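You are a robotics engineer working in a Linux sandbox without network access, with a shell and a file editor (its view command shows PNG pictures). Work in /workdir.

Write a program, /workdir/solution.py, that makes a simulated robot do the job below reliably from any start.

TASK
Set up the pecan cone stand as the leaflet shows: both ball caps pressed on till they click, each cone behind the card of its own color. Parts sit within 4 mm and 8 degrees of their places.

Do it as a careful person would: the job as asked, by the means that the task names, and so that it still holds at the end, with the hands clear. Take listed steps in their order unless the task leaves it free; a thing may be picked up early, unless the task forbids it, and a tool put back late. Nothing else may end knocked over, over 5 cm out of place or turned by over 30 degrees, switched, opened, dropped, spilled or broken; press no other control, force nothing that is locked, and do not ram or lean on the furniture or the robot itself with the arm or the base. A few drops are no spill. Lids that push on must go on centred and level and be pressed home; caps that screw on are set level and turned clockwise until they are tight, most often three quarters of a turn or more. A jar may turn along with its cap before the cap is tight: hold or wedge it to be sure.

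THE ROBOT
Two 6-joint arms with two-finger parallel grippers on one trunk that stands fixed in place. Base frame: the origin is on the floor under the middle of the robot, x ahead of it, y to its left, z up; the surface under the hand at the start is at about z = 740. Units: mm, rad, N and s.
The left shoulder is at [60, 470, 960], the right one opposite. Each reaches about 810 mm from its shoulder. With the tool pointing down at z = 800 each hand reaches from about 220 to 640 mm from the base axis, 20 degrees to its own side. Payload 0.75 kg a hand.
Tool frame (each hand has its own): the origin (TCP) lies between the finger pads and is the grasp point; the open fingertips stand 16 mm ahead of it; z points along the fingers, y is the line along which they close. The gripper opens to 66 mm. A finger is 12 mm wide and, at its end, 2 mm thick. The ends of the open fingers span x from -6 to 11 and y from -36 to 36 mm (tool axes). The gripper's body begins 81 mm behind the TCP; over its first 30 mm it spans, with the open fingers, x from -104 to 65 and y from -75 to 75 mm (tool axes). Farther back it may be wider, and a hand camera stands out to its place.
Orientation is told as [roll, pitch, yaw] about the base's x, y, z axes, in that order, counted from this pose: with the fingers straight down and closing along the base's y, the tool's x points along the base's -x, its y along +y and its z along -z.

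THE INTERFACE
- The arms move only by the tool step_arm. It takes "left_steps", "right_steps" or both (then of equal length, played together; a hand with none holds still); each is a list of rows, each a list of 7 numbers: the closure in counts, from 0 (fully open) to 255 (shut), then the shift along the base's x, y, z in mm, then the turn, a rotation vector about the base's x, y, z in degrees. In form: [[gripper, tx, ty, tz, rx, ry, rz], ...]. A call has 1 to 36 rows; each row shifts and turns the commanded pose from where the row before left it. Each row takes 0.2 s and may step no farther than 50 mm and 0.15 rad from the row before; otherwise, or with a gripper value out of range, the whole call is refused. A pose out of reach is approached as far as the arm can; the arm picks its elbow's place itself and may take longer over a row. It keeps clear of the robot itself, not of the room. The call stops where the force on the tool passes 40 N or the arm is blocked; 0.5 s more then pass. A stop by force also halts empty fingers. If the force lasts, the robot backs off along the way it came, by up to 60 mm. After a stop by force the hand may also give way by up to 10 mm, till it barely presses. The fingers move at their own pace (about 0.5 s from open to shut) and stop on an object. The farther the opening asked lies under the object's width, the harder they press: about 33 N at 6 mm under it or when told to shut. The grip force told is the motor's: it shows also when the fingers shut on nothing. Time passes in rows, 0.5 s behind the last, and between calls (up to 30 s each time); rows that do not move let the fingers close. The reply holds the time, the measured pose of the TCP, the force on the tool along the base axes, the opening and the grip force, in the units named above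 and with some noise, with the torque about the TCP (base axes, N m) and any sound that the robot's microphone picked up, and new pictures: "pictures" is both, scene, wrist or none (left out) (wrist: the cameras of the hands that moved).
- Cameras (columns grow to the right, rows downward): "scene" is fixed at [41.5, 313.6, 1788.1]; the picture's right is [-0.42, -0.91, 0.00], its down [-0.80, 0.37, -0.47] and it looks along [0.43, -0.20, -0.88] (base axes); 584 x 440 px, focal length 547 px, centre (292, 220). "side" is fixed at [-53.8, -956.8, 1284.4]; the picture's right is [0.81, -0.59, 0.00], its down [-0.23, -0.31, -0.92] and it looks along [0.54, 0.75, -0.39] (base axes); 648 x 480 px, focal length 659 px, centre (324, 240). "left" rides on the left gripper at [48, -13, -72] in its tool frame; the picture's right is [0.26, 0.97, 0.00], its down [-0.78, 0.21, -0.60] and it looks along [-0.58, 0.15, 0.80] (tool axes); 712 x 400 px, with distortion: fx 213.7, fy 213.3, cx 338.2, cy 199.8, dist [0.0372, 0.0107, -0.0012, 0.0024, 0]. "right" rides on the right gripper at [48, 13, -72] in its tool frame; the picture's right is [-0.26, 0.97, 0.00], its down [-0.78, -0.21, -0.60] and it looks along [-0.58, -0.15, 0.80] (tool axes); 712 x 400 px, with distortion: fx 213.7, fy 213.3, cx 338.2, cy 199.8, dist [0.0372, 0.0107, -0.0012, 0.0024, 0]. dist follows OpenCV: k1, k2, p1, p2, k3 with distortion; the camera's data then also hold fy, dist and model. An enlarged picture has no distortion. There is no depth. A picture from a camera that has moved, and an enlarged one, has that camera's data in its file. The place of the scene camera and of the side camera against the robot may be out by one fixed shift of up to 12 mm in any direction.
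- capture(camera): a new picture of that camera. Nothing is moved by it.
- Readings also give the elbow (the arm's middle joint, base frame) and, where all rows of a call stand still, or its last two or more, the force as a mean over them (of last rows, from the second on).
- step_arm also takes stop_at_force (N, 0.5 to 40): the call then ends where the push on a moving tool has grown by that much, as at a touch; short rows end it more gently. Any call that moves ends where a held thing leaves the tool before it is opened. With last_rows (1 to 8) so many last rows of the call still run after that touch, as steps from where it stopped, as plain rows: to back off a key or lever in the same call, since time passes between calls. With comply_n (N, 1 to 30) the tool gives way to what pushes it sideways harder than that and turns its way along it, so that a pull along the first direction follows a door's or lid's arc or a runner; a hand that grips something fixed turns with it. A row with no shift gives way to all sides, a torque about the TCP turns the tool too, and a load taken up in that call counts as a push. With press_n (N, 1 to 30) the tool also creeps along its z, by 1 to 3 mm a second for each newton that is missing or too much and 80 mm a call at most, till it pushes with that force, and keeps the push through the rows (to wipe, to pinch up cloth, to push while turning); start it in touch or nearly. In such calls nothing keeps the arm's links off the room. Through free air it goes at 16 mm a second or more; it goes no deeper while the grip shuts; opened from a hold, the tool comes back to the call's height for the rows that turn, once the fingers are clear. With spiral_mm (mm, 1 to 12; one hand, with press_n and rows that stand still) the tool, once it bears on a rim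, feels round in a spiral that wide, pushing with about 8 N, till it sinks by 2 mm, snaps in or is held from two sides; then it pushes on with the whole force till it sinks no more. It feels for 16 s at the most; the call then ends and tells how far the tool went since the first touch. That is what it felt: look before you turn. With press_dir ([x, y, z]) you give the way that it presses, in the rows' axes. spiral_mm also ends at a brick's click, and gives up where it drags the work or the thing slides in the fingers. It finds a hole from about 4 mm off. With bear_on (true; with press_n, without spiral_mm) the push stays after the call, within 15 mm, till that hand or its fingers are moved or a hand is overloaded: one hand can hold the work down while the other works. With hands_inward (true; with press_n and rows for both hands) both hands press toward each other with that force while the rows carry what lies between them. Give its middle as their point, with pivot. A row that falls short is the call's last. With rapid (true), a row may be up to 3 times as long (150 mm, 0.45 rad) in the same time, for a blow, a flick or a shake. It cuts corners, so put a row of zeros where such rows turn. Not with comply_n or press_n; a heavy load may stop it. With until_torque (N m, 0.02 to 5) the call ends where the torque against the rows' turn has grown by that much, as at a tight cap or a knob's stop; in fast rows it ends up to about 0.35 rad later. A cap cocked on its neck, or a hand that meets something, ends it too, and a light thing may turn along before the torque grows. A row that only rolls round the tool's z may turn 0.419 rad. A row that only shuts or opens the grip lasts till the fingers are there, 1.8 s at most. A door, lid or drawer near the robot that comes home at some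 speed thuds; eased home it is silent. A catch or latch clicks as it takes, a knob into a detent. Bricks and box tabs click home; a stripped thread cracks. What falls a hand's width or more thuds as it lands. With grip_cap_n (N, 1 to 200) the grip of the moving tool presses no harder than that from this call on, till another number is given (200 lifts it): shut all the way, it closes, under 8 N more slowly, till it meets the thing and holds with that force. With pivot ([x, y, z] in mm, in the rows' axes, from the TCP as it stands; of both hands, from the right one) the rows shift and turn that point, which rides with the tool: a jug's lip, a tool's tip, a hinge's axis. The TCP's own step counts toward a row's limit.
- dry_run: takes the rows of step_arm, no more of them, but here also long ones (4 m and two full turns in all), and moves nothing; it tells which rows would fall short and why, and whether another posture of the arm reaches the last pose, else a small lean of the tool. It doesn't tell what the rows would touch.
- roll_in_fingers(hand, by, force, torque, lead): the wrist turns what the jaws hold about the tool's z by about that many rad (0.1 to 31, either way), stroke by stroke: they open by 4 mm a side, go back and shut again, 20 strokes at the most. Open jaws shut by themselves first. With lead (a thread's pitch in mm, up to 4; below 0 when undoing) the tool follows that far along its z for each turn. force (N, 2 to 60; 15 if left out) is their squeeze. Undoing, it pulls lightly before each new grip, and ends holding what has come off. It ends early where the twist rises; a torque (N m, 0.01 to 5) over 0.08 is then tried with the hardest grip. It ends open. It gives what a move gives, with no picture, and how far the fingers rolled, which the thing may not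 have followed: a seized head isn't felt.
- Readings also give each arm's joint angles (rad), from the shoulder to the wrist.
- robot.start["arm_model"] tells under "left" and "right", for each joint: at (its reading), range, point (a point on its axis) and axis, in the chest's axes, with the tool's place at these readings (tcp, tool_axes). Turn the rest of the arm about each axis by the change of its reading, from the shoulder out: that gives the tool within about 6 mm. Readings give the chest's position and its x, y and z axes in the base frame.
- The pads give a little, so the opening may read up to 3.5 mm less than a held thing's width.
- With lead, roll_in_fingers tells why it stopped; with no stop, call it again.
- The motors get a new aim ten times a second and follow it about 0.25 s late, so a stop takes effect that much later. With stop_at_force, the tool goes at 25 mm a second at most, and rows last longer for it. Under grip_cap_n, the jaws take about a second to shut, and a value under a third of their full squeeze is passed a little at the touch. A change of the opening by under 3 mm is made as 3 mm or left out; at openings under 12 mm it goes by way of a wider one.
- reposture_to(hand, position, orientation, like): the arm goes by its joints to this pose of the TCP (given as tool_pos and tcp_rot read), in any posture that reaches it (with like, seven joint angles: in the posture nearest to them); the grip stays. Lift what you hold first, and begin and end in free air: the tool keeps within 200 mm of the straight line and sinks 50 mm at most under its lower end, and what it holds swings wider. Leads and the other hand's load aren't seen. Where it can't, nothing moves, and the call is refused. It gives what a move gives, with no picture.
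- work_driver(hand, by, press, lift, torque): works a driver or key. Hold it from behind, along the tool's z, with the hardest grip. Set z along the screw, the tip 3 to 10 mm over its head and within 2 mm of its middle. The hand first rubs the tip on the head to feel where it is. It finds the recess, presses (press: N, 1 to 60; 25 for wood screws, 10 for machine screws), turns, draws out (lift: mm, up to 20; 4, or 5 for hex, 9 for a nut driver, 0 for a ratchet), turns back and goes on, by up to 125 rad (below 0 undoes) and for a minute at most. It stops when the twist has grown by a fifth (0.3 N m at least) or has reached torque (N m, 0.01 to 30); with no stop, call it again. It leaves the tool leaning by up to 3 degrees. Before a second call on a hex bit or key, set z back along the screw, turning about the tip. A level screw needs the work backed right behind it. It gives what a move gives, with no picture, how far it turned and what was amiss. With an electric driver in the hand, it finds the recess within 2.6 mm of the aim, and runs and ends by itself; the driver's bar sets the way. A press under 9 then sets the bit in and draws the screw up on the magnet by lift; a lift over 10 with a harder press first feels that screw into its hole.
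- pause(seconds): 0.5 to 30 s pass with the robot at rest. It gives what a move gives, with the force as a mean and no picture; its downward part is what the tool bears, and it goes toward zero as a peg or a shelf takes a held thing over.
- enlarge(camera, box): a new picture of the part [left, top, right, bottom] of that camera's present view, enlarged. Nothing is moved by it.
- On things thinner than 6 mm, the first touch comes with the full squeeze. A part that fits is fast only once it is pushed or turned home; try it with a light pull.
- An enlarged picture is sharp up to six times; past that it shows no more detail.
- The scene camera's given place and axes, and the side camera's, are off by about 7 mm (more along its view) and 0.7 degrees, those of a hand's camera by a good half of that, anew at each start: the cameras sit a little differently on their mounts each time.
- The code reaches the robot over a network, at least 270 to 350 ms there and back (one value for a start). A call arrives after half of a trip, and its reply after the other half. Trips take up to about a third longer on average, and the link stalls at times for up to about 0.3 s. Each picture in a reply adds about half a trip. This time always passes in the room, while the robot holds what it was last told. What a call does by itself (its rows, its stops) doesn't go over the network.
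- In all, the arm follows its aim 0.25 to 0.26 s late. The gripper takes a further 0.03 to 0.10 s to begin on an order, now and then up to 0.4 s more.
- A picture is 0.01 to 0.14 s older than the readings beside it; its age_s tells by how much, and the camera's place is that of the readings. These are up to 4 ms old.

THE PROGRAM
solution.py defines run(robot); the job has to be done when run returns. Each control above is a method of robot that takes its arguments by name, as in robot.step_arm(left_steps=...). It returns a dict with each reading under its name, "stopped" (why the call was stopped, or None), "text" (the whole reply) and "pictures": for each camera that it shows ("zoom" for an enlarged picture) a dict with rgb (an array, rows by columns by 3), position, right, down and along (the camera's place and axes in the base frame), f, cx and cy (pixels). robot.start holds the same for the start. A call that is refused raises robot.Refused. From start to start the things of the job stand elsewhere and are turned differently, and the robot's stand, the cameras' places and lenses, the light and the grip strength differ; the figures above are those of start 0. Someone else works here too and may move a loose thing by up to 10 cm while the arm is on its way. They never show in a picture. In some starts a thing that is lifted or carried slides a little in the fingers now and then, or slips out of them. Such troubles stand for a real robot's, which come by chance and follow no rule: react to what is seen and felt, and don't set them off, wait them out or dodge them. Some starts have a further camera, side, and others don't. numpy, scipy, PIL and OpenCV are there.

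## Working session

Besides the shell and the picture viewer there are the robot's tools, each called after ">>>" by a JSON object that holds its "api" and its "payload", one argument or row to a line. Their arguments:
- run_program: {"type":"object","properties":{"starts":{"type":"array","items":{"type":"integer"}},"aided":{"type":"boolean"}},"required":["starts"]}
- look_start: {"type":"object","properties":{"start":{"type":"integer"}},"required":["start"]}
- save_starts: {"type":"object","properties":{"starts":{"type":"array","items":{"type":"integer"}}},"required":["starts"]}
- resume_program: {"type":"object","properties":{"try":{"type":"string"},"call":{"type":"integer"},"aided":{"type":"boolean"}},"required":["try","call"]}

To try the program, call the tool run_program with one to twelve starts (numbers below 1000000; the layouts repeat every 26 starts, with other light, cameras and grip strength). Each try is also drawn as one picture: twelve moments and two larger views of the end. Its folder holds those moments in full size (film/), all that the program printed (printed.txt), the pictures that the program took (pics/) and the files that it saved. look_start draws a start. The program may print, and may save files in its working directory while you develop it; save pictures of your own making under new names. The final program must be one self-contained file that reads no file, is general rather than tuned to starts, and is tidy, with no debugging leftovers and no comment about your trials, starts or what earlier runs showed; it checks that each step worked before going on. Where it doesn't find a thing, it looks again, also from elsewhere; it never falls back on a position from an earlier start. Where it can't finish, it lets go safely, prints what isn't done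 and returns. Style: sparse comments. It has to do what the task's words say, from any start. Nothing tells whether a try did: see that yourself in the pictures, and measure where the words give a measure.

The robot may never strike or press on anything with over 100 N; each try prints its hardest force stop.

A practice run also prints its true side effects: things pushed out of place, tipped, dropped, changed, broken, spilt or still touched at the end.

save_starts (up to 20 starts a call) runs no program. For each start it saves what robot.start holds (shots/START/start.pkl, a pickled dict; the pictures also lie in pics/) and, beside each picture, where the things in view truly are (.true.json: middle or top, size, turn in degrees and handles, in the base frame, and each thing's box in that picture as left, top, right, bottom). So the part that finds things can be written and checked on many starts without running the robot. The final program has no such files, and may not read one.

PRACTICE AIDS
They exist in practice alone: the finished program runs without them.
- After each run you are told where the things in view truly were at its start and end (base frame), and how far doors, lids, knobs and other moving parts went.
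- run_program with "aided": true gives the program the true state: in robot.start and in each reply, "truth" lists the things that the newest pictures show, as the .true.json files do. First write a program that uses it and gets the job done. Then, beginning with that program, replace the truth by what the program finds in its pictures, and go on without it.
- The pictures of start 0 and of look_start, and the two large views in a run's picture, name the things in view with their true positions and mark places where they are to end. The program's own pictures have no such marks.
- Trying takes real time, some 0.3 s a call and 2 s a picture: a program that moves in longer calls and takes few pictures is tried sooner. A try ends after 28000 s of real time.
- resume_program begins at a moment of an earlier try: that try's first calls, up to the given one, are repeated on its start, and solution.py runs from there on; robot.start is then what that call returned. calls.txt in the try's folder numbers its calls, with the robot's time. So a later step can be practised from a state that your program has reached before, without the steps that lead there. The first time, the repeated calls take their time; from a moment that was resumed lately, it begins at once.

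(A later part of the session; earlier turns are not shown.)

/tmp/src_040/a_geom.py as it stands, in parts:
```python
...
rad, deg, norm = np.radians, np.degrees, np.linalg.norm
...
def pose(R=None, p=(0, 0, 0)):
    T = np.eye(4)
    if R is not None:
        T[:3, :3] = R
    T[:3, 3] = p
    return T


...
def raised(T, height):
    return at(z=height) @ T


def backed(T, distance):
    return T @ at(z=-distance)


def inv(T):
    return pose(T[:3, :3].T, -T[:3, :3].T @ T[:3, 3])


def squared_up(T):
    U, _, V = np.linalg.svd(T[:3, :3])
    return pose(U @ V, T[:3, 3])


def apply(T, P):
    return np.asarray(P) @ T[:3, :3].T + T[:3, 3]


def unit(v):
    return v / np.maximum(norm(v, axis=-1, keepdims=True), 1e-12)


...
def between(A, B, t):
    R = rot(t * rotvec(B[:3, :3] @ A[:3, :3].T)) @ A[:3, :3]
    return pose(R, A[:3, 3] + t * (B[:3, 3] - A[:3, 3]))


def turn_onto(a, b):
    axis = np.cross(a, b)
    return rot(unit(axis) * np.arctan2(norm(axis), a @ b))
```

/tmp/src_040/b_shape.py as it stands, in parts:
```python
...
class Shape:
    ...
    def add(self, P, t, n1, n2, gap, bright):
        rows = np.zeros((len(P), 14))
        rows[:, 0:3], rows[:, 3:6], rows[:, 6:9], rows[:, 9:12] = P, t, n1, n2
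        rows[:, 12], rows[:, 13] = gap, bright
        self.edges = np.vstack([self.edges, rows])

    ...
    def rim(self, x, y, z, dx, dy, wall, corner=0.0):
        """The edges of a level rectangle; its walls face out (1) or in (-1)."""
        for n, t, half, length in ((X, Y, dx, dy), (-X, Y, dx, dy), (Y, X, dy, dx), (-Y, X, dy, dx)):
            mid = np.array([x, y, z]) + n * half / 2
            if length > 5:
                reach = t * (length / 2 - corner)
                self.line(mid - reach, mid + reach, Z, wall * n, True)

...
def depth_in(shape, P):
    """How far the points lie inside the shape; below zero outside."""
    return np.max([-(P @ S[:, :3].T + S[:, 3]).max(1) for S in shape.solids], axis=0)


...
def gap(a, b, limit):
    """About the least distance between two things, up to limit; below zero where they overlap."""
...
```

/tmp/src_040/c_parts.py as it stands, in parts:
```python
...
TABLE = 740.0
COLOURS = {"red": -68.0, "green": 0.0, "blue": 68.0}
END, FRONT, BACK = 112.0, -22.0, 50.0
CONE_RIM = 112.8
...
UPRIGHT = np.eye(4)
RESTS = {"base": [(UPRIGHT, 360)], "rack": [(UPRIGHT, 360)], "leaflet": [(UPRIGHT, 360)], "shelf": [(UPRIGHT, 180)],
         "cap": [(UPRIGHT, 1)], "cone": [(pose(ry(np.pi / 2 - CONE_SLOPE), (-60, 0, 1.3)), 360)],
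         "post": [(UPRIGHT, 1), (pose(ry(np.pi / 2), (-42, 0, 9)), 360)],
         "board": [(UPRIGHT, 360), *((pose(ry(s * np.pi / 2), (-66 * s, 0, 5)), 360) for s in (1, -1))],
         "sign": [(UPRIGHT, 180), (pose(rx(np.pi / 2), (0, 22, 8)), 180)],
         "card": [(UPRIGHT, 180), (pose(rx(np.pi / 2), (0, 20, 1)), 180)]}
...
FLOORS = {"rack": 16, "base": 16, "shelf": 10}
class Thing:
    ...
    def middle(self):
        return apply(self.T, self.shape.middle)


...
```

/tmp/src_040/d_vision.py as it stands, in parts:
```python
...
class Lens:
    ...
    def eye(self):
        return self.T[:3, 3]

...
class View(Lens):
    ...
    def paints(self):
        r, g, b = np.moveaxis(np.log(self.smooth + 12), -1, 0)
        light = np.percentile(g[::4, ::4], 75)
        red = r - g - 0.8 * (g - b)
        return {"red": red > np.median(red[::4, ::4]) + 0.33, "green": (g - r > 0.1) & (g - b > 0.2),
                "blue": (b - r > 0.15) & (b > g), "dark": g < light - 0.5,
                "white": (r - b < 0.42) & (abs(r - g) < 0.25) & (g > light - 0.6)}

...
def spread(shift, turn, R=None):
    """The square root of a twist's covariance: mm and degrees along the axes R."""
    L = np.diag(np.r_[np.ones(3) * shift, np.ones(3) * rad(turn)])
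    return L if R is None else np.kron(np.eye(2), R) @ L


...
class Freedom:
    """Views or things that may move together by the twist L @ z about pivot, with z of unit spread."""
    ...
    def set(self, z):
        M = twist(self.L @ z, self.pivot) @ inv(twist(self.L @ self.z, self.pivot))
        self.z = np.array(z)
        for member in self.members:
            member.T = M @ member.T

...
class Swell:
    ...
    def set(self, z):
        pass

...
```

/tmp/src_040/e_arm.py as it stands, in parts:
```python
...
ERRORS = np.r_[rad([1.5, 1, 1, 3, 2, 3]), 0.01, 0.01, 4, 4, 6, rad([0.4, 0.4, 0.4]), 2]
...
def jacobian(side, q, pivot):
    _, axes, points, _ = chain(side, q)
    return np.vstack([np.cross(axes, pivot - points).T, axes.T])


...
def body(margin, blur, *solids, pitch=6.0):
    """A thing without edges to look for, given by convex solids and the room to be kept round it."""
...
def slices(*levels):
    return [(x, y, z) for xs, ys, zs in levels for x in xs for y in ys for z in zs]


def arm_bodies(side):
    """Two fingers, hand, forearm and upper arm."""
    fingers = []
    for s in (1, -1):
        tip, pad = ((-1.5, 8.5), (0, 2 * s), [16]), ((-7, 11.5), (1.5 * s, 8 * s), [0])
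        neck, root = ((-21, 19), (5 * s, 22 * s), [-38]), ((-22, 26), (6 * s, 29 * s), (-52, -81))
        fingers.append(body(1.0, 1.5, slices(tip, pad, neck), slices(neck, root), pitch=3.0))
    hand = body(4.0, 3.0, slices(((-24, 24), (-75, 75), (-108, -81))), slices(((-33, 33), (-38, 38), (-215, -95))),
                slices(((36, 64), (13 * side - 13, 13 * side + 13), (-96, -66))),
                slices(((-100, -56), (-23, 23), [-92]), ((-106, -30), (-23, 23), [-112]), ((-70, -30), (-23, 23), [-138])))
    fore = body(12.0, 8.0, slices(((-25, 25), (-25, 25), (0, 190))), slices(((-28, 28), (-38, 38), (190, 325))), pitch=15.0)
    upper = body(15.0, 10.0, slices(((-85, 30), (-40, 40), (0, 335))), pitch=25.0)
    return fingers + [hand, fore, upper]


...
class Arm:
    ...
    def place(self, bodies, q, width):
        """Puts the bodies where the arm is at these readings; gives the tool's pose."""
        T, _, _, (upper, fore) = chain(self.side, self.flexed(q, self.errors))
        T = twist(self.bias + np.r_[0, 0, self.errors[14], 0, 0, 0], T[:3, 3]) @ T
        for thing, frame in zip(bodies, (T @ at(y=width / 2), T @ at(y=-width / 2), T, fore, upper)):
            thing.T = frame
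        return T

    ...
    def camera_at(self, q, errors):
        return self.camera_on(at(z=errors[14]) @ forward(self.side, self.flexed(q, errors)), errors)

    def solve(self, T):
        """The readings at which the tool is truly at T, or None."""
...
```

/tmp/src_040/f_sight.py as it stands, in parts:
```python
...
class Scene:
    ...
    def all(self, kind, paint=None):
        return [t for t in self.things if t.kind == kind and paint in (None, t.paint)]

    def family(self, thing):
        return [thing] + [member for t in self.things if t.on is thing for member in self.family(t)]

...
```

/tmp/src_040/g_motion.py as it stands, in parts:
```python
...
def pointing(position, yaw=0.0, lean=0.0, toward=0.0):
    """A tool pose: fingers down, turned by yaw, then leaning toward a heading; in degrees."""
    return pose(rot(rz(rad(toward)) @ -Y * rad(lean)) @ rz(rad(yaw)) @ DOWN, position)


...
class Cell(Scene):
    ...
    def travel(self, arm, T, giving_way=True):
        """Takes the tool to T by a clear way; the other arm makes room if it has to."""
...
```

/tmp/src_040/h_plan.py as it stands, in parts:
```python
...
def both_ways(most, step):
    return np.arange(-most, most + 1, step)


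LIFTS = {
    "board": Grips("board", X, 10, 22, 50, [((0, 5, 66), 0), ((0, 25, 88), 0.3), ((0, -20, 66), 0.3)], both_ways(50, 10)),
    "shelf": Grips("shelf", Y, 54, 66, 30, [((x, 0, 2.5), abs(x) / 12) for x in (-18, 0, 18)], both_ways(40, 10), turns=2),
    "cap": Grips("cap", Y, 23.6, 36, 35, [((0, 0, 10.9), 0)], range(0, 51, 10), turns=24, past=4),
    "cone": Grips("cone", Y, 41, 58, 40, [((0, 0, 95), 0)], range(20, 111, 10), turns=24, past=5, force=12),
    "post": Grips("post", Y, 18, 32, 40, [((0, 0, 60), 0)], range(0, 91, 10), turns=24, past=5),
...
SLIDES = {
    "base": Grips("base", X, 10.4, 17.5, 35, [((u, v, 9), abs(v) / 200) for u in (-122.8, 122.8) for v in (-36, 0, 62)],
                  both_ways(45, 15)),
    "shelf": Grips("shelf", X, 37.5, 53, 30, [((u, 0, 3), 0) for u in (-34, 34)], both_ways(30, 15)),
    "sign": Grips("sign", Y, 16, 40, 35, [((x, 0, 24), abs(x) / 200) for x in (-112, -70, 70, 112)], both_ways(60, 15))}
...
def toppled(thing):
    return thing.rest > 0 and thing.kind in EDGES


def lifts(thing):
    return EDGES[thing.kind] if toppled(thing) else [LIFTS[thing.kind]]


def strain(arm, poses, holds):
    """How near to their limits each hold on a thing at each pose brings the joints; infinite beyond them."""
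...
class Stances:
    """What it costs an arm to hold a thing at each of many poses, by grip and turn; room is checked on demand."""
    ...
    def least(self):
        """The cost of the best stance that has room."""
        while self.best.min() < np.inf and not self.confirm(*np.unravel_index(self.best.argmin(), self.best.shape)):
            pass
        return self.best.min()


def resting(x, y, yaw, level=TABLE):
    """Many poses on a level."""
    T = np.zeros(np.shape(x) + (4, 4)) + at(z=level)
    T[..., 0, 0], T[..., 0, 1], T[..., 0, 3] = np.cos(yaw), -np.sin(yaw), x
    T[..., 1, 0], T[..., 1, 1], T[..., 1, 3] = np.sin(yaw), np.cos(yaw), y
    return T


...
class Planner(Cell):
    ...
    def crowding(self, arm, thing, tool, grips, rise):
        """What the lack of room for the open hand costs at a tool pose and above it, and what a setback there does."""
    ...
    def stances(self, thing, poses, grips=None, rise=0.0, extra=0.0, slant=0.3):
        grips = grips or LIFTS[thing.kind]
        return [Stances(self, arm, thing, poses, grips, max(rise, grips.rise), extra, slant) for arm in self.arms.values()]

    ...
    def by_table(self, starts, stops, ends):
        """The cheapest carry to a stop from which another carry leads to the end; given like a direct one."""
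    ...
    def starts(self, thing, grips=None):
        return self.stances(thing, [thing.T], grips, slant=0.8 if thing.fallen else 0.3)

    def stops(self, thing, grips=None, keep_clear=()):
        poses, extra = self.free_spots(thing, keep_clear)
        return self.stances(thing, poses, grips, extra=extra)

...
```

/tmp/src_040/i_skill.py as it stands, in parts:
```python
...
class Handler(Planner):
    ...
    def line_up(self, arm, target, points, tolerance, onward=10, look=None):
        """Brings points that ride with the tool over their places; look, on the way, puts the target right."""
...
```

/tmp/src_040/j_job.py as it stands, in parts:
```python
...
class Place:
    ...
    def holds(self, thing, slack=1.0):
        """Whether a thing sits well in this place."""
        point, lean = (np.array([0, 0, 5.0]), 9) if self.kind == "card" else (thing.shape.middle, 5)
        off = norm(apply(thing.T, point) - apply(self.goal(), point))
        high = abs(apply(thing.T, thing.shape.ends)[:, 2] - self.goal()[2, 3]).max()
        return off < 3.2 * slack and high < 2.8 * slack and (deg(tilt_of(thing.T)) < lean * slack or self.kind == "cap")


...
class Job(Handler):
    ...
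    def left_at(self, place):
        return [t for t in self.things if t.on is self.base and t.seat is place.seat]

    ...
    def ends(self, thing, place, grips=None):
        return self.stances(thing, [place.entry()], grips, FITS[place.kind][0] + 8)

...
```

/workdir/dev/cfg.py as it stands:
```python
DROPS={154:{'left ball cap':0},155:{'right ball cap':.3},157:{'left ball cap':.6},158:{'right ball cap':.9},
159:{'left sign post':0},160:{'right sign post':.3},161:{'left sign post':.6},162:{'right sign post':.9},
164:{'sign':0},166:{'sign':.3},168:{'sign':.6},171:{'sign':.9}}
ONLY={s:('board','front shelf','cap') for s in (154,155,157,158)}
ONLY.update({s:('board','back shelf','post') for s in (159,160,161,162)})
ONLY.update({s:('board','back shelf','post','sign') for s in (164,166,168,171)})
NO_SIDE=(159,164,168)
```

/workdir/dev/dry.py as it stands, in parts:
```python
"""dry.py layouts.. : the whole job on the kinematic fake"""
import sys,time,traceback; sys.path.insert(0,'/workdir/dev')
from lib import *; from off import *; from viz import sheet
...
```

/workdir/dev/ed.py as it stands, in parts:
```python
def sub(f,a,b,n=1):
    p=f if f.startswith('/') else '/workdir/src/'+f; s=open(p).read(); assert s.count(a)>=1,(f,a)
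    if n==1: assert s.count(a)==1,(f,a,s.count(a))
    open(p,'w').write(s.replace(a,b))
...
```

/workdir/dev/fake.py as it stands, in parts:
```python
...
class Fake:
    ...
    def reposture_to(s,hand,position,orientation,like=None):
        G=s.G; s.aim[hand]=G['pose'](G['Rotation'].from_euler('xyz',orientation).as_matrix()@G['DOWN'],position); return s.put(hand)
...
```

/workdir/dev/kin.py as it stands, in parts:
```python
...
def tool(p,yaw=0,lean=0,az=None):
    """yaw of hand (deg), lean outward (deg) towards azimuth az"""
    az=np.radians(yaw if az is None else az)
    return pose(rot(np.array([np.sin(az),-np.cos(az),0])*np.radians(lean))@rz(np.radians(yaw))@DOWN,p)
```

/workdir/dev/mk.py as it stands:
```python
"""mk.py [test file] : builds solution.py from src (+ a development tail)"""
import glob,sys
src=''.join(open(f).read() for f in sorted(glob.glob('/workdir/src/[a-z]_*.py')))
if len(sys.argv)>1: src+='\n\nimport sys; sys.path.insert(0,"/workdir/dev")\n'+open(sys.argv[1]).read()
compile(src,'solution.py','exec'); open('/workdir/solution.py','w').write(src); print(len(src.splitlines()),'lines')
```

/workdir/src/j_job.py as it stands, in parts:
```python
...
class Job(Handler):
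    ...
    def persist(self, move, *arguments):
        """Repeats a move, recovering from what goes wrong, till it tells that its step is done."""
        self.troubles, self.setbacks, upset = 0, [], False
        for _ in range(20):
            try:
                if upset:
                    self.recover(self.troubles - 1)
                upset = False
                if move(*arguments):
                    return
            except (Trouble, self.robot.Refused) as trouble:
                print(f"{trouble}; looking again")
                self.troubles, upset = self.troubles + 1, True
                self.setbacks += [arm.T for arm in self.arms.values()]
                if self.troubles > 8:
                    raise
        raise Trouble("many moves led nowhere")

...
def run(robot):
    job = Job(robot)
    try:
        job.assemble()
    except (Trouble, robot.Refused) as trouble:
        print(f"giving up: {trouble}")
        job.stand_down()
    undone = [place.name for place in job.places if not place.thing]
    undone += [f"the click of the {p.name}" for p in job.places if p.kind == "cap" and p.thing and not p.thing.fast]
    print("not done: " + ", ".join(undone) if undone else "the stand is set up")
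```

```bash
cd /workdir && tail -c +15001 src/h_plan.py; echo ------; awk 'length>125 {print FILENAME":"FNR": "length}' src/*.py | wc -l; awk 'length>120' src/*.py | wc -l; grep -n '.\{126,\}' src/*.py | cut -c5-; python3 -m pyflakes --version; python3 -m pylint --version; cat dev/ed.py
```

```text
[:min(np.isfinite(extra).sum(), 2500)]
        if not len(pick):
            raise Trouble(f"there is no room to lay the {thing} down")
        return poses[pick], extra[pick]

    def way_over_table(self, thing, worth, movable=()):
        """Poses through which a thing can be slid to where worth, a cost of poses, is least."""
        here = np.r_[thing.T[:2, 3], yaw_of(thing.T)]
        steps = np.mgrid[-24:5, -16:17, 0:36]
        nodes = steps.reshape(3, -1).T * [15, 15, rad(10)] + here
        poses = resting(*nodes.T)
        start = np.flatnonzero(~steps.any(0).ravel())[0]
        prints = footprint(thing, poses)
        room = floor_room(prints, self.obstacles(thing, *movable)[:-1])
        toll = 1 + (np.maximum(28 - room, 0) / 8) ** 2
        for other in movable:
            toll += {"shelf": 0.3, "cap": 1.0}.get(other.kind, 4.0) * (floor_room(prints, [other]) < 14)
        free = np.flatnonzero((room >= min(9, room[start] - 1)) & (nodes[:, 0] >= min(self.edge + 60, here[0])))
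        holds = SLIDES[thing.kind].poses
        holdable = np.zeros((len(nodes), 2 * len(holds)), bool)
        holdable[free] = np.hstack([np.isfinite(strain(arm, poses[free], holds)) for arm in self.arms.values()])
        links = []
        for step in np.delete(np.mgrid[-1:2, -1:2, -1:2].reshape(3, -1).T, 13, 0):
            ahead = np.ravel_multi_index((np.array(np.unravel_index(free, steps.shape[1:])).T + step).T, steps.shape[1:],
                                         mode=("clip", "clip", "wrap"))
            ok = (holdable[free] & holdable[ahead]).any(1) & (ahead != free)
            links.append(np.c_[free, ahead, 0.02 * norm(step) * (toll[free] + toll[ahead]) / 2][ok])
        a, b, length = np.vstack(links).T
        graph = csr_array((length, (a.astype(np.int32), b.astype(np.int32))), shape=(len(nodes),) * 2)
        costs, before = dijkstra(graph, indices=start, return_predecessors=True)
        reached = np.isfinite(costs)
        costs[reached] += worth(poses[reached]) + 0.15 * toll[reached]
        costs[start] -= 0.3
        way = [costs.argmin()]
        if costs[way[0]] == np.inf:
            return None
        while way[0] != start:
            way.insert(0, before[way[0]])
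        return poses[way]
------
16
44
b_shape.py:109:            parts.append(np.c_[self.middle + r * out @ flat, side[:, 1::-1] * [1, -1] @ flat, -side[:, :2] @ flat, r / 7.6, 0 * r])
d_vision.py:203:            inside, outside = self.view.paints["red"][v.clip(0, self.view.h - 1), u.clip(0, self.view.w - 1)].transpose(2, 0, 1)
d_vision.py:513:    u, v = np.clip(points + np.multiply.outer([0, 1.5, -1.5], across)[:, None] + 0.5, 0, [view.w - 1, view.h - 1]).astype(int).T
e_arm.py:208:            reply = self.robot.reposture_to(hand=self.name, position=aim[:3, 3].tolist(), orientation=angles, like=self.joints)
f_sight.py:202:        freedoms += [Freedom([v], spread(0.6, 0.05), next(iter([*focus, *self.things])).middle) for v in views if v.camera in self.fixed]
f_sight.py:205:        for afresh, arms_by, things_too in ((True, 0, False), (True, 1, True), (False, len(groups), False), (False, 0, True)):
g_motion.py:215:                    self.travel(arm, pointing((x, y if arm.side > 0 else 80 - y, z), arm.side * yaw, lean, arm.side * toward))
h_plan.py:50:              Grips("board", Y, 8, 24, 35, [((0, -36, 97), 1), ((0, 36, 125), 1.5)], both_ways(45, 15), past=2.5, ups=(X, -X))],
h_plan.py:51:    "sign": [Grips("sign", Z, 44, 60, 35, [((x, 0, 22), abs(x) / 60) for x in (-50, 0, 50)], both_ways(45, 15), past=3, ups=(Y,))],
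h_plan.py:107:        self.cost[key] += self.cell.crowding(self.arm, self.thing, self.poses[p] @ self.holds[key[1:]], self.grips, self.rise)
h_plan.py:203:        poses = resting(x, y, rad(yaw)) @ pose(between(UPRIGHT, RESTS[thing.kind][thing.rest][0], 0.5 * toppled(thing))[:3, :3])
h_plan.py:226:                    q, other = giver.solve(backed(poses[p] @ holds[0], away)), taker.solve(backed(poses[p] @ holds[1], before))
j_job.py:81:        return self.left_at(place) or [t for t in self.all(place.kind, place.paint) if t not in used and self.family(t) == [t]]
j_job.py:181:        """Gets one of the parts into a hand that can put it in its place, or a step nearer to that; tells whether it could."""
j_job.py:201:        plan = lambda grips: self.by_table(self.starts(thing, grips), self.stops(thing, grips), self.ends(thing, place, grips))
j_job.py:210:        extra += np.min([some.best.min(1) + end.least() for some, end in zip(self.stances(thing, poses, lifts(thing)[0]), ends)], 0)
def sub(f,a,b,n=1):
    p=f if f.startswith('/') else '/workdir/src/'+f; s=open(p).read(); assert s.count(a)>=1,(f,a)
    if n==1: assert s.count(a)==1,(f,a,s.count(a))
    open(p,'w').write(s.replace(a,b))
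def cut(f,a,b,new):
    """replaces from the text a up to (not including) the text b"""
    p=f if f.startswith('/') else '/workdir/src/'+f; s=open(p).read(); assert s.count(a)==1,(f,a,s.count(a)); i=s.index(a); j=s.index(b,i+1) if b else len(s)
    open(p,'w').write(s[:i]+new+s[j:])
python3.13: No module named pyflakes
python3.13: No module named pylint
```

```bash
cd /workdir && grep -n '.\{121,125\}$' src/*.py | awk -F: '{s=$0; sub(/^[^:]*:[^:]*:/,"",s); if (length(s)>120 && length(s)<=125) print substr($1,5)":"$2":"s}'
python3 - <<'E'
import ast,re,glob
src=''.join(open(f).read() for f in sorted(glob.glob('/workdir/src/[a-z]_*.py')))
t=ast.parse(src)
names=set()
for n in ast.walk(t):
    if isinstance(n,(ast.FunctionDef,ast.ClassDef)): names.add(n.name)
    if isinstance(n,ast.Name) and isinstance(n.ctx,ast.Store): names.add(n.id)
    if isinstance(n,ast.Attribute) and isinstance(n.ctx,ast.Store): names.add(n.attr)
    if isinstance(n,ast.alias): names.add(n.asname or n.name)
print([n for n in names if len(re.findall(r'\b'+re.escape(n)+r'\b',src))<2])
for f in ast.walk(t):
    if isinstance(f,ast.FunctionDef):
        loads={n.id for n in ast.walk(f) if isinstance(n,ast.Name) and isinstance(n.ctx,ast.Load)}
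        stores={n.id for n in ast.walk(f) if isinstance(n,ast.Name) and isinstance(n.ctx,ast.Store)}|{a.arg for a in f.args.args}
        u=stores-loads-{'_','self'}
        if u: print(f.name,u)
E
```

```text
d_vision.py:140:        screens = list(things) if others is None else list({id(t): t for t in (*things, *others, *view.screens)}.values())
d_vision.py:315:        pick = pick[np.linspace(0, len(pick) - 1, min(len(pick), 1 + int(160 * np.sqrt(len(pick)) / total))).astype(int)]
d_vision.py:440:    cores = (apply(inv(other.T) @ one.T, 0.6 * one.shape.wires + 0.4 * one.shape.middle) for one, other in ((a, b), (b, a)))
d_vision.py:446:    return apply(thing.T, thing.shape.wires)[:, 2].min() < TABLE + 7 or any(gap(thing, other, 6) < 6 for other in others)
d_vision.py:462:    frames = turn_onto(Z, unit(view.eye - cap.middle)) @ Rotation.from_rotvec(leans[norm(leans, axis=1) < 1.1]).as_matrix()
e_arm.py:11:# how far each joint trails its aim (rad): by the weights' levers, by torque (N m), by friction, which grows with the load
e_arm.py:95:                slices(((-100, -56), (-23, 23), [-92]), ((-106, -30), (-23, 23), [-112]), ((-70, -30), (-23, 23), [-138])))
e_arm.py:96:    fore = body(12.0, 8.0, slices(((-25, 25), (-25, 25), (0, 190))), slices(((-28, 28), (-38, 38), (190, 325))), pitch=15.0)
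e_arm.py:113:        # the thing in the fingers, its pose in the tool's frame, the kind of hold, and the opening below which it is lost
e_arm.py:259:        self.way = np.sign(np.linalg.solve(jacobian(self.side, self.q, self.T[:3, 3]), -np.eye(6)[2])) * [0, 1, 1, 0, 0, 0]
f_sight.py:29:            view.T = squared_up(self.arm.camera_at(q, z * ERRORS) @ inv(self.arm.camera_at(q, self.z * ERRORS)) @ view.T)
f_sight.py:125:        floors = [t for t in self.things if t.kind in FLOORS and t.middle[2] < thing.middle[2] - 4 and gap(thing, t, 3) < 3]
g_motion.py:103:                options += [[arm.q, via[0], goal], [arm.q, via[1], goal], [arm.q, *via, goal], [arm.q, a, *via, b, goal]]
h_plan.py:36:    "board": Grips("board", X, 10, 22, 50, [((0, 5, 66), 0), ((0, 25, 88), 0.3), ((0, -20, 66), 0.3)], both_ways(50, 10)),
h_plan.py:37:    "shelf": Grips("shelf", Y, 54, 66, 30, [((x, 0, 2.5), abs(x) / 12) for x in (-18, 0, 18)], both_ways(40, 10), turns=2),
h_plan.py:43:# a sign that stands far off and across the arms' way is taken with the hand leaning over it, which tips it into the fingers
h_plan.py:59:SPARE = {"shelf": [Grips("shelf", Y, 54, 66, 30, [((x, 0, 2.5), abs(x) / 50) for x in both_ways(24, 12)], both_ways(60, 15)),
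h_plan.py:85:        self.cell, self.arm, self.thing, self.poses, self.grips, self.rise = cell, arm, thing, np.array(poses), grips, rise
h_plan.py:90:        self.cost[:, fit] = sum(strain(arm, raised(self.poses, height), self.holds[fit]) for height in (0, rise + 8)) / 2
h_plan.py:132:    P = np.vstack([rim[::k] * share + outline.mean(0) * (1 - share) for k, share in ((1, 1), (2, 0.7), (3, 0.4), (9, 0.1))])
h_plan.py:167:            if room < least or any(gap(part, self.table, 20) < spare for part, spare in zip(arm.ghosts, (-2, -2, 4, 12))):
h_plan.py:174:        return [Stances(self, arm, thing, poses, grips, max(rise, grips.rise), extra, slant) for arm in self.arms.values()]
h_plan.py:291:            ahead = np.ravel_multi_index((np.array(np.unravel_index(free, steps.shape[1:])).T + step).T, steps.shape[1:],
j_job.py:91:                arm, grips, ok = near if place.kind in ("board", "card") else self.other(near), LIFTS[place.kind], costs < 9
j_job.py:193:        return any(way(thing, place) for way in (*ways[::1 if self.troubles < 4 else -1], self.make_room) for thing in parts)
j_job.py:205:        """Lays a thing that has fallen awkwardly flat on a free part of the table, within reach of the arm that needs it."""
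j_job.py:257:            self.line_up(arm, lambda: tool(depth + 3), ends(), tolerance, look=look if entered or attempt % 3 == 0 else None)
j_job.py:310:        """Looks at a part that was left at its place, and presses a cap that hasn't clicked; tells whether it sits well."""
['__str__', 'FRONT', 'BACK', '__len__']
likely_places {'fit'}
set {'z'}
by_hand {'part'}
```

```bash
cd /workdir && cat > /tmp/e13.py <<'E'
import sys; sys.path.insert(0,'/workdir/dev')
from ed import sub
sub('b_shape.py','''            parts.append(np.c_[self.middle + r * out @ flat, side[:, 1::-1] * [1, -1] @ flat, -side[:, :2] @ flat, r / 7.6, 0 * r])
''','''            along, into = side[:, 1::-1] * [1, -1] @ flat, -side[:, :2] @ flat
            parts.append(np.c_[self.middle + r * out @ flat, along, into, r / 7.6, 0 * r])
''')
sub('c_parts.py','END, FRONT, BACK = 112.0, -22.0, 50.0','END = 112.0')
f='d_vision.py'
sub(f,'''        screens = list(things) if others is None else list({id(t): t for t in (*things, *others, *view.screens)}.values())
''','''        screens = list(things if others is None else dict.fromkeys([*things, *others, *view.screens]))
''')
sub(f,'''            inside, outside = self.view.paints["red"][v.clip(0, self.view.h - 1), u.clip(0, self.view.w - 1)].transpose(2, 0, 1)
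''','''            red = self.view.paints["red"][v.clip(0, self.view.h - 1), u.clip(0, self.view.w - 1)]
            inside, outside = red.transpose(2, 0, 1)
''')
sub(f,'''        pick = pick[np.linspace(0, len(pick) - 1, min(len(pick), 1 + int(160 * np.sqrt(len(pick)) / total))).astype(int)]
''','''        count = min(len(pick), 1 + int(160 * np.sqrt(len(pick)) / total))
        pick = pick[np.linspace(0, len(pick) - 1, count).astype(int)]
''')
sub(f,'''    cores = (apply(inv(other.T) @ one.T, 0.6 * one.shape.wires + 0.4 * one.shape.middle) for one, other in ((a, b), (b, a)))
    return any(depth_in(other.shape, core).max() > 1 for other, core in zip((b, a), cores))
''','''    core = lambda one, other: apply(inv(other.T) @ one.T, 0.6 * one.shape.wires + 0.4 * one.shape.middle)
    return any(depth_in(other.shape, core(one, other)).max() > 1 for one, other in ((a, b), (b, a)))
''')
sub(f,'''    return apply(thing.T, thing.shape.wires)[:, 2].min() < TABLE + 7 or any(gap(thing, other, 6) < 6 for other in others)
''','''    lowest = apply(thing.T, thing.shape.wires)[:, 2].min()
    return lowest < TABLE + 7 or any(gap(thing, other, 6) < 6 for other in others)
''')
sub(f,'''    frames = turn_onto(Z, unit(view.eye - cap.middle)) @ Rotation.from_rotvec(leans[norm(leans, axis=1) < 1.1]).as_matrix()
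''','''    leans = Rotation.from_rotvec(leans[norm(leans, axis=1) < 1.1]).as_matrix()
    frames = turn_onto(Z, unit(view.eye - cap.middle)) @ leans
''')
sub(f,'''    u, v = np.clip(points + np.multiply.outer([0, 1.5, -1.5], across)[:, None] + 0.5, 0, [view.w - 1, view.h - 1]).astype(int).T
''','''    points = points + np.multiply.outer([0, 1.5, -1.5], across)[:, None]
    u, v = np.clip(points + 0.5, 0, [view.w - 1, view.h - 1]).astype(int).T
''')
f='e_arm.py'
sub(f,'''# how far each joint trails its aim (rad): by the weights' levers, by torque (N m), by friction, which grows with the load''',
 '''# how far each joint trails its aim (rad): by the weights' levers, by torque (N m), by friction that grows with load''')
sub(f,'''    hand = body(4.0, 3.0, slices(((-24, 24), (-75, 75), (-108, -81))), slices(((-33, 33), (-38, 38), (-215, -95))),
                slices(((36, 64), (13 * side - 13, 13 * side + 13), (-96, -66))),
                slices(((-100, -56), (-23, 23), [-92]), ((-106, -30), (-23, 23), [-112]), ((-70, -30), (-23, 23), [-138])))
    fore = body(12.0, 8.0, slices(((-25, 25), (-25, 25), (0, 190))), slices(((-28, 28), (-38, 38), (190, 325))), pitch=15.0)
''','''    rail, housing = slices(((-24, 24), (-75, 75), (-108, -81))), slices(((-33, 33), (-38, 38), (-215, -95)))
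    camera = slices(((36, 64), (13 * side - 13, 13 * side + 13), (-96, -66)))
    bulge = slices(((-100, -56), (-23, 23), [-92]), ((-106, -30), (-23, 23), [-112]), ((-70, -30), (-23, 23), [-138]))
    hand = body(4.0, 3.0, rail, housing, camera, bulge)
    tube, wrist = slices(((-25, 25), (-25, 25), (0, 190))), slices(((-28, 28), (-38, 38), (190, 325)))
    fore = body(12.0, 8.0, tube, wrist, pitch=15.0)
''')
sub(f,'''        # the thing in the fingers, its pose in the tool's frame, the kind of hold, and the opening below which it is lost''',
 '''        # the thing in the fingers, its pose in the tool's frame, the kind of hold, and the least opening with it''')
sub(f,'''            reply = self.robot.reposture_to(hand=self.name, position=aim[:3, 3].tolist(), orientation=angles, like=self.joints)
''','''            reply = self.robot.reposture_to(hand=self.name, position=aim[:3, 3].tolist(), orientation=angles,
                                            like=self.joints)
''')
sub(f,'''        self.way = np.sign(np.linalg.solve(jacobian(self.side, self.q, self.T[:3, 3]), -np.eye(6)[2])) * [0, 1, 1, 0, 0, 0]
''','''        downward = np.linalg.solve(jacobian(self.side, self.q, self.T[:3, 3]), -np.eye(6)[2])
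        self.way = np.sign(downward) * [0, 1, 1, 0, 0, 0]
''')
f='f_sight.py'
sub(f,'''            view.T = squared_up(self.arm.camera_at(q, z * ERRORS) @ inv(self.arm.camera_at(q, self.z * ERRORS)) @ view.T)
''','''            new, old = (self.arm.camera_at(q, some * ERRORS) for some in (z, self.z))
            view.T = squared_up(new @ inv(old) @ view.T)
''')
sub(f,'''        floors = [t for t in self.things if t.kind in FLOORS and t.middle[2] < thing.middle[2] - 4 and gap(thing, t, 3) < 3]
''','''        floors = [t for t in self.things
                  if t.kind in FLOORS and t.middle[2] < thing.middle[2] - 4 and gap(thing, t, 3) < 3]
''')
sub(f,'''        freedoms += [Freedom([v], spread(0.6, 0.05), next(iter([*focus, *self.things])).middle) for v in views if v.camera in self.fixed]
''','''        freedoms += [Freedom([view], spread(0.6, 0.05), [*focus, *self.things][0].middle)
                     for view in views if view.camera in self.fixed]
''')
sub(f,'''        for afresh, arms_by, things_too in ((True, 0, False), (True, 1, True), (False, len(groups), False), (False, 0, True)):
''','''        rounds = (True, 0, False), (True, 1, True), (False, len(groups), False), (False, 0, True)
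        for afresh, arms_by, things_too in rounds:
''')
f='g_motion.py'
sub(f,'''                options += [[arm.q, via[0], goal], [arm.q, via[1], goal], [arm.q, *via, goal], [arm.q, a, *via, b, goal]]
''','''                options += [[arm.q, *some, goal] for some in (via[:1], via[1:], via, [a, *via, b])]
''')
sub(f,'''                try:
                    self.travel(arm, pointing((x, y if arm.side > 0 else 80 - y, z), arm.side * yaw, lean, arm.side * toward))
''','''                position = x, y if arm.side > 0 else 80 - y, z
                try:
                    self.travel(arm, pointing(position, arm.side * yaw, lean, arm.side * toward))
''')
f='h_plan.py'
sub(f,'''((0, -20, 66), 0.3)], both_ways(50, 10)),''','''((0, -20, 66), 0.3)],
                   both_ways(50, 10)),''')
sub(f,'''for x in (-18, 0, 18)], both_ways(40, 10), turns=2),''','''for x in (-18, 0, 18)],
                   both_ways(40, 10), turns=2),''')
sub(f,'''# a sign that stands far off and across the arms' way is taken with the hand leaning over it, which tips it into the fingers''',
 '''# a sign that stands far off, across the arms' way, is tipped into the fingers by a hand that leans over it''')
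sub(f,'''((0, 36, 125), 1.5)], both_ways(45, 15), past=2.5, ups=(X, -X))],''','''((0, 36, 125), 1.5)],
                    both_ways(45, 15), past=2.5, ups=(X, -X))],''')
sub(f,'''for x in (-50, 0, 50)], both_ways(45, 15), past=3, ups=(Y,))],''','''for x in (-50, 0, 50)],
                   both_ways(45, 15), past=3, ups=(Y,))],''')
sub(f,'''for x in both_ways(24, 12)], both_ways(60, 15)),
                   SLIDES["shelf"]]}''','''for x in both_ways(24, 12)],
                         both_ways(60, 15)), SLIDES["shelf"]]}''')
sub(f,'''        self.cell, self.arm, self.thing, self.poses, self.grips, self.rise = cell, arm, thing, np.array(poses), grips, rise
        self.holds = grips.turns[None] @ grips.poses[:, None]
''','''        self.cell, self.arm, self.thing, self.grips, self.rise = cell, arm, thing, grips, rise
        self.poses, self.holds = np.array(poses), grips.turns[None] @ grips.poses[:, None]
''')
sub(f,'''        self.cost[:, fit] = sum(strain(arm, raised(self.poses, height), self.holds[fit]) for height in (0, rise + 8)) / 2
''','''        self.cost[:, fit] = sum(strain(arm, raised(self.poses, z), self.holds[fit]) for z in (0, rise + 8)) / 2
''')
sub(f,'''        self.cost[key] += self.cell.crowding(self.arm, self.thing, self.poses[p] @ self.holds[key[1:]], self.grips, self.rise)
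''','''        tool = self.poses[p] @ self.holds[key[1:]]
        self.cost[key] += self.cell.crowding(self.arm, self.thing, tool, self.grips, self.rise)
''')
sub(f,'''    P = np.vstack([rim[::k] * share + outline.mean(0) * (1 - share) for k, share in ((1, 1), (2, 0.7), (3, 0.4), (9, 0.1))])
''','''    rings = (1, 1), (2, 0.7), (3, 0.4), (9, 0.1)
    P = np.vstack([rim[::k] * share + outline.mean(0) * (1 - share) for k, share in rings])
''')
sub(f,'''            if room < least or any(gap(part, self.table, 20) < spare for part, spare in zip(arm.ghosts, (-2, -2, 4, 12))):
''','''            low = (gap(part, self.table, 20) < spare for part, spare in zip(arm.ghosts, (-2, -2, 4, 12)))
            if room < least or any(low):
''')
sub(f,'''        return [Stances(self, arm, thing, poses, grips, max(rise, grips.rise), extra, slant) for arm in self.arms.values()]
''','''        rise = max(rise, grips.rise)
        return [Stances(self, arm, thing, poses, grips, rise, extra, slant) for arm in self.arms.values()]
''')
sub(f,'''        poses = resting(x, y, rad(yaw)) @ pose(between(UPRIGHT, RESTS[thing.kind][thing.rest][0], 0.5 * toppled(thing))[:3, :3])
''','''        lean = between(UPRIGHT, RESTS[thing.kind][thing.rest][0], 0.5 * toppled(thing))
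        poses = resting(x, y, rad(yaw)) @ pose(lean[:3, :3])
''')
sub(f,'''                    q, other = giver.solve(backed(poses[p] @ holds[0], away)), taker.solve(backed(poses[p] @ holds[1], before))
''','''                    q = giver.solve(backed(poses[p] @ holds[0], away))
                    other = taker.solve(backed(poses[p] @ holds[1], before))
''')
sub(f,'''        links = []
        for step in np.delete(np.mgrid[-1:2, -1:2, -1:2].reshape(3, -1).T, 13, 0):
            ahead = np.ravel_multi_index((np.array(np.unravel_index(free, steps.shape[1:])).T + step).T, steps.shape[1:],
                                         mode=("clip", "clip", "wrap"))
''','''        links, cells = [], np.array(np.unravel_index(free, steps.shape[1:])).T
        for step in np.delete(np.mgrid[-1:2, -1:2, -1:2].reshape(3, -1).T, 13, 0):
            ahead = np.ravel_multi_index((cells + step).T, steps.shape[1:], mode=("clip", "clip", "wrap"))
''')
f='j_job.py'
sub(f,'''        return self.left_at(place) or [t for t in self.all(place.kind, place.paint) if t not in used and self.family(t) == [t]]
''','''        loose = [t for t in self.all(place.kind, place.paint) if t not in used and self.family(t) == [t]]
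        return self.left_at(place) or loose
''')
sub(f,'''                arm, grips, ok = near if place.kind in ("board", "card") else self.other(near), LIFTS[place.kind], costs < 9
''','''                arm = near if place.kind in ("board", "card") else self.other(near)
                grips, ok = LIFTS[place.kind], costs < 9
''')
sub(f,'''"""Gets one of the parts into a hand that can put it in its place, or a step nearer to that; tells whether it could."""''',
 '''"""Gets one of the parts into a hand that can put it up, or a step nearer to that; tells whether it could."""''')
sub(f,'''        return any(way(thing, place) for way in (*ways[::1 if self.troubles < 4 else -1], self.make_room) for thing in parts)
''','''        ways = *ways[::1 if self.troubles < 4 else -1], self.make_room
        return any(way(thing, place) for way in ways for thing in parts)
''')
sub(f,'''        plan = lambda grips: self.by_table(self.starts(thing, grips), self.stops(thing, grips), self.ends(thing, place, grips))
''','''        plan = lambda grips: self.by_table(self.starts(thing, grips), self.stops(thing, grips),
                                           self.ends(thing, place, grips))
''')
sub(f,'''"""Lays a thing that has fallen awkwardly flat on a free part of the table, within reach of the arm that needs it."""''',
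 '''"""Lays a thing that has fallen awkwardly flat on the table, within reach of the arm that needs it."""''')
sub(f,'''        extra += np.min([some.best.min(1) + end.least() for some, end in zip(self.stances(thing, poses, lifts(thing)[0]), ends)], 0)
''','''        stops = self.stances(thing, poses, lifts(thing)[0])
        extra += np.min([stop.best.min(1) + end.least() for stop, end in zip(stops, ends)], 0)
''')
sub(f,'''            self.line_up(arm, lambda: tool(depth + 3), ends(), tolerance, look=look if entered or attempt % 3 == 0 else None)
''','''            looking = entered or attempt % 3 == 0
            self.line_up(arm, lambda: tool(depth + 3), ends(), tolerance, look=look if looking else None)
''')
sub(f,'''"""Looks at a part that was left at its place, and presses a cap that hasn't clicked; tells whether it sits well."""''',
 '''"""Looks at a part left at its place, and presses a cap that hasn't clicked; tells whether it sits well."""''')
sub(f,'''    except (Trouble, robot.Refused) as trouble:
        print(f"giving up: {trouble}")''','''    except Exception as trouble:
        print(f"giving up: {trouble}")''')
sub(f,'''            except (Trouble, self.robot.Refused) as trouble:
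                print(f"{trouble}; looking again")''','''            except (Trouble, self.robot.Refused, np.linalg.LinAlgError) as trouble:
                print(f"{trouble}; looking again")''')
E
python3 /tmp/e13.py && grep -n '.\{121,\}' src/*.py; grep -n "FRONT\|BACK\b" dev/*.py | head -5; python3 dev/mk.py; export OMP_NUM_THREADS=1 PYTHONPATH=$PYTHONPATH:/workdir/dev; (timeout 500 python3 dev/dry.py 3 2>&1 | tail -8) & (timeout 500 python3 dev/dry.py 7~1 12 2>&1 | tail -8); wait
```

```text
2819 lines
3 ok 67s calls 395 rows 3563 pics 305
   L:shelf10 lay(271,352,0) L:shelf10 lay(282,352,10) L:base30w10.4 slid(522,54,-109) L:base15w10.4 slid(387,24,-19) R:board30 >30 R:board10 >10 L:shelf10 >10 L:shelf10 >10 R:cap0 >0 R:cap20 >20 L:cone29 >50 L:cone29 >50 L:cone29 >50 R:post30 >30 R:post40 >40 R:sign30 hand >30 L:cone1 >80 L:cone9 >70 L:cone9 >70 R:card20 >24 R:card10 >16 R:card20 >24
7~1 sign to [ 716. -293.] ok 74s calls 399 rows 3527 pics 310
   L:shelf10 lay(271,308,0) L:shelf10 lay(282,308,10) L:base15w10.4 slid(401,38,-3) L:base15w10.4 slid(386,23,-13) R:board30 >30 R:board10 >10 L:shelf10 >10 L:shelf10 >10 R:cap0 >0 R:cap20 >20 L:cone29 >50 L:cone29 >50 L:cone29 >50 R:post20 >20 R:post40 >40 tip35 x0 q[ 0.15  1.02  1.06  0.85  0.52 -2.15] R:sign45w16 hand >30 L:cone1 lay(509,258,1) L:cone29 >50 L:cone9 >70 L:cone9 >70 R:card20 >24 R:card10 >16 R:card20 >24
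12 ok 63s calls 394 rows 3488 pics 303
   L:shelf0 lay(401,506,0) R:shelf15w37.5 slid(275,-21,-89) L:shelf0 lay(401,495,10) L:base0w10.4 slid(350,39,-13) R:board30 >30 R:board10 >10 L:shelf0 >0 L:shelf0 >0 R:cap0 >0 R:cap20 >20 L:cone29 >50 L:cone29 >50 L:cone29 >50 R:post20 >20 R:post40 >40 tip25 x0 q[0.28 0.96 1.06 0.34 0.69 1.41] R:sign29w16 hand >45 L:cone9 >70 L:cone19 >60 L:cone19 >60 R:card20 >24 R:card10 >16 R:card10 >16
```

```bash
cd /workdir && python3 dev/mk.py && rm -rf /tmp/src_041 && cp -r src /tmp/src_041 && cp solution.py /tmp/solution_041.py && grep -n "open(\|import \|truth" solution.py; md5sum solution.py; df -h /workdir | tail -1
```

```text
2819 lines
1:import re
2:from contextlib import suppress
3:from copy import copy
4:from functools import cache, lru_cache
5:from itertools import product
7:import cv2
8:import numpy as np
9:from scipy.sparse import csr_array
10:from scipy.sparse.csgraph import dijkstra
11:from scipy.spatial import ConvexHull
12:from scipy.spatial.transform import Rotation
0a0c0bfb5c1caae225ca74c3c743e3c4  solution.py
/dev/vda        252G   22G   60G  27% /
```

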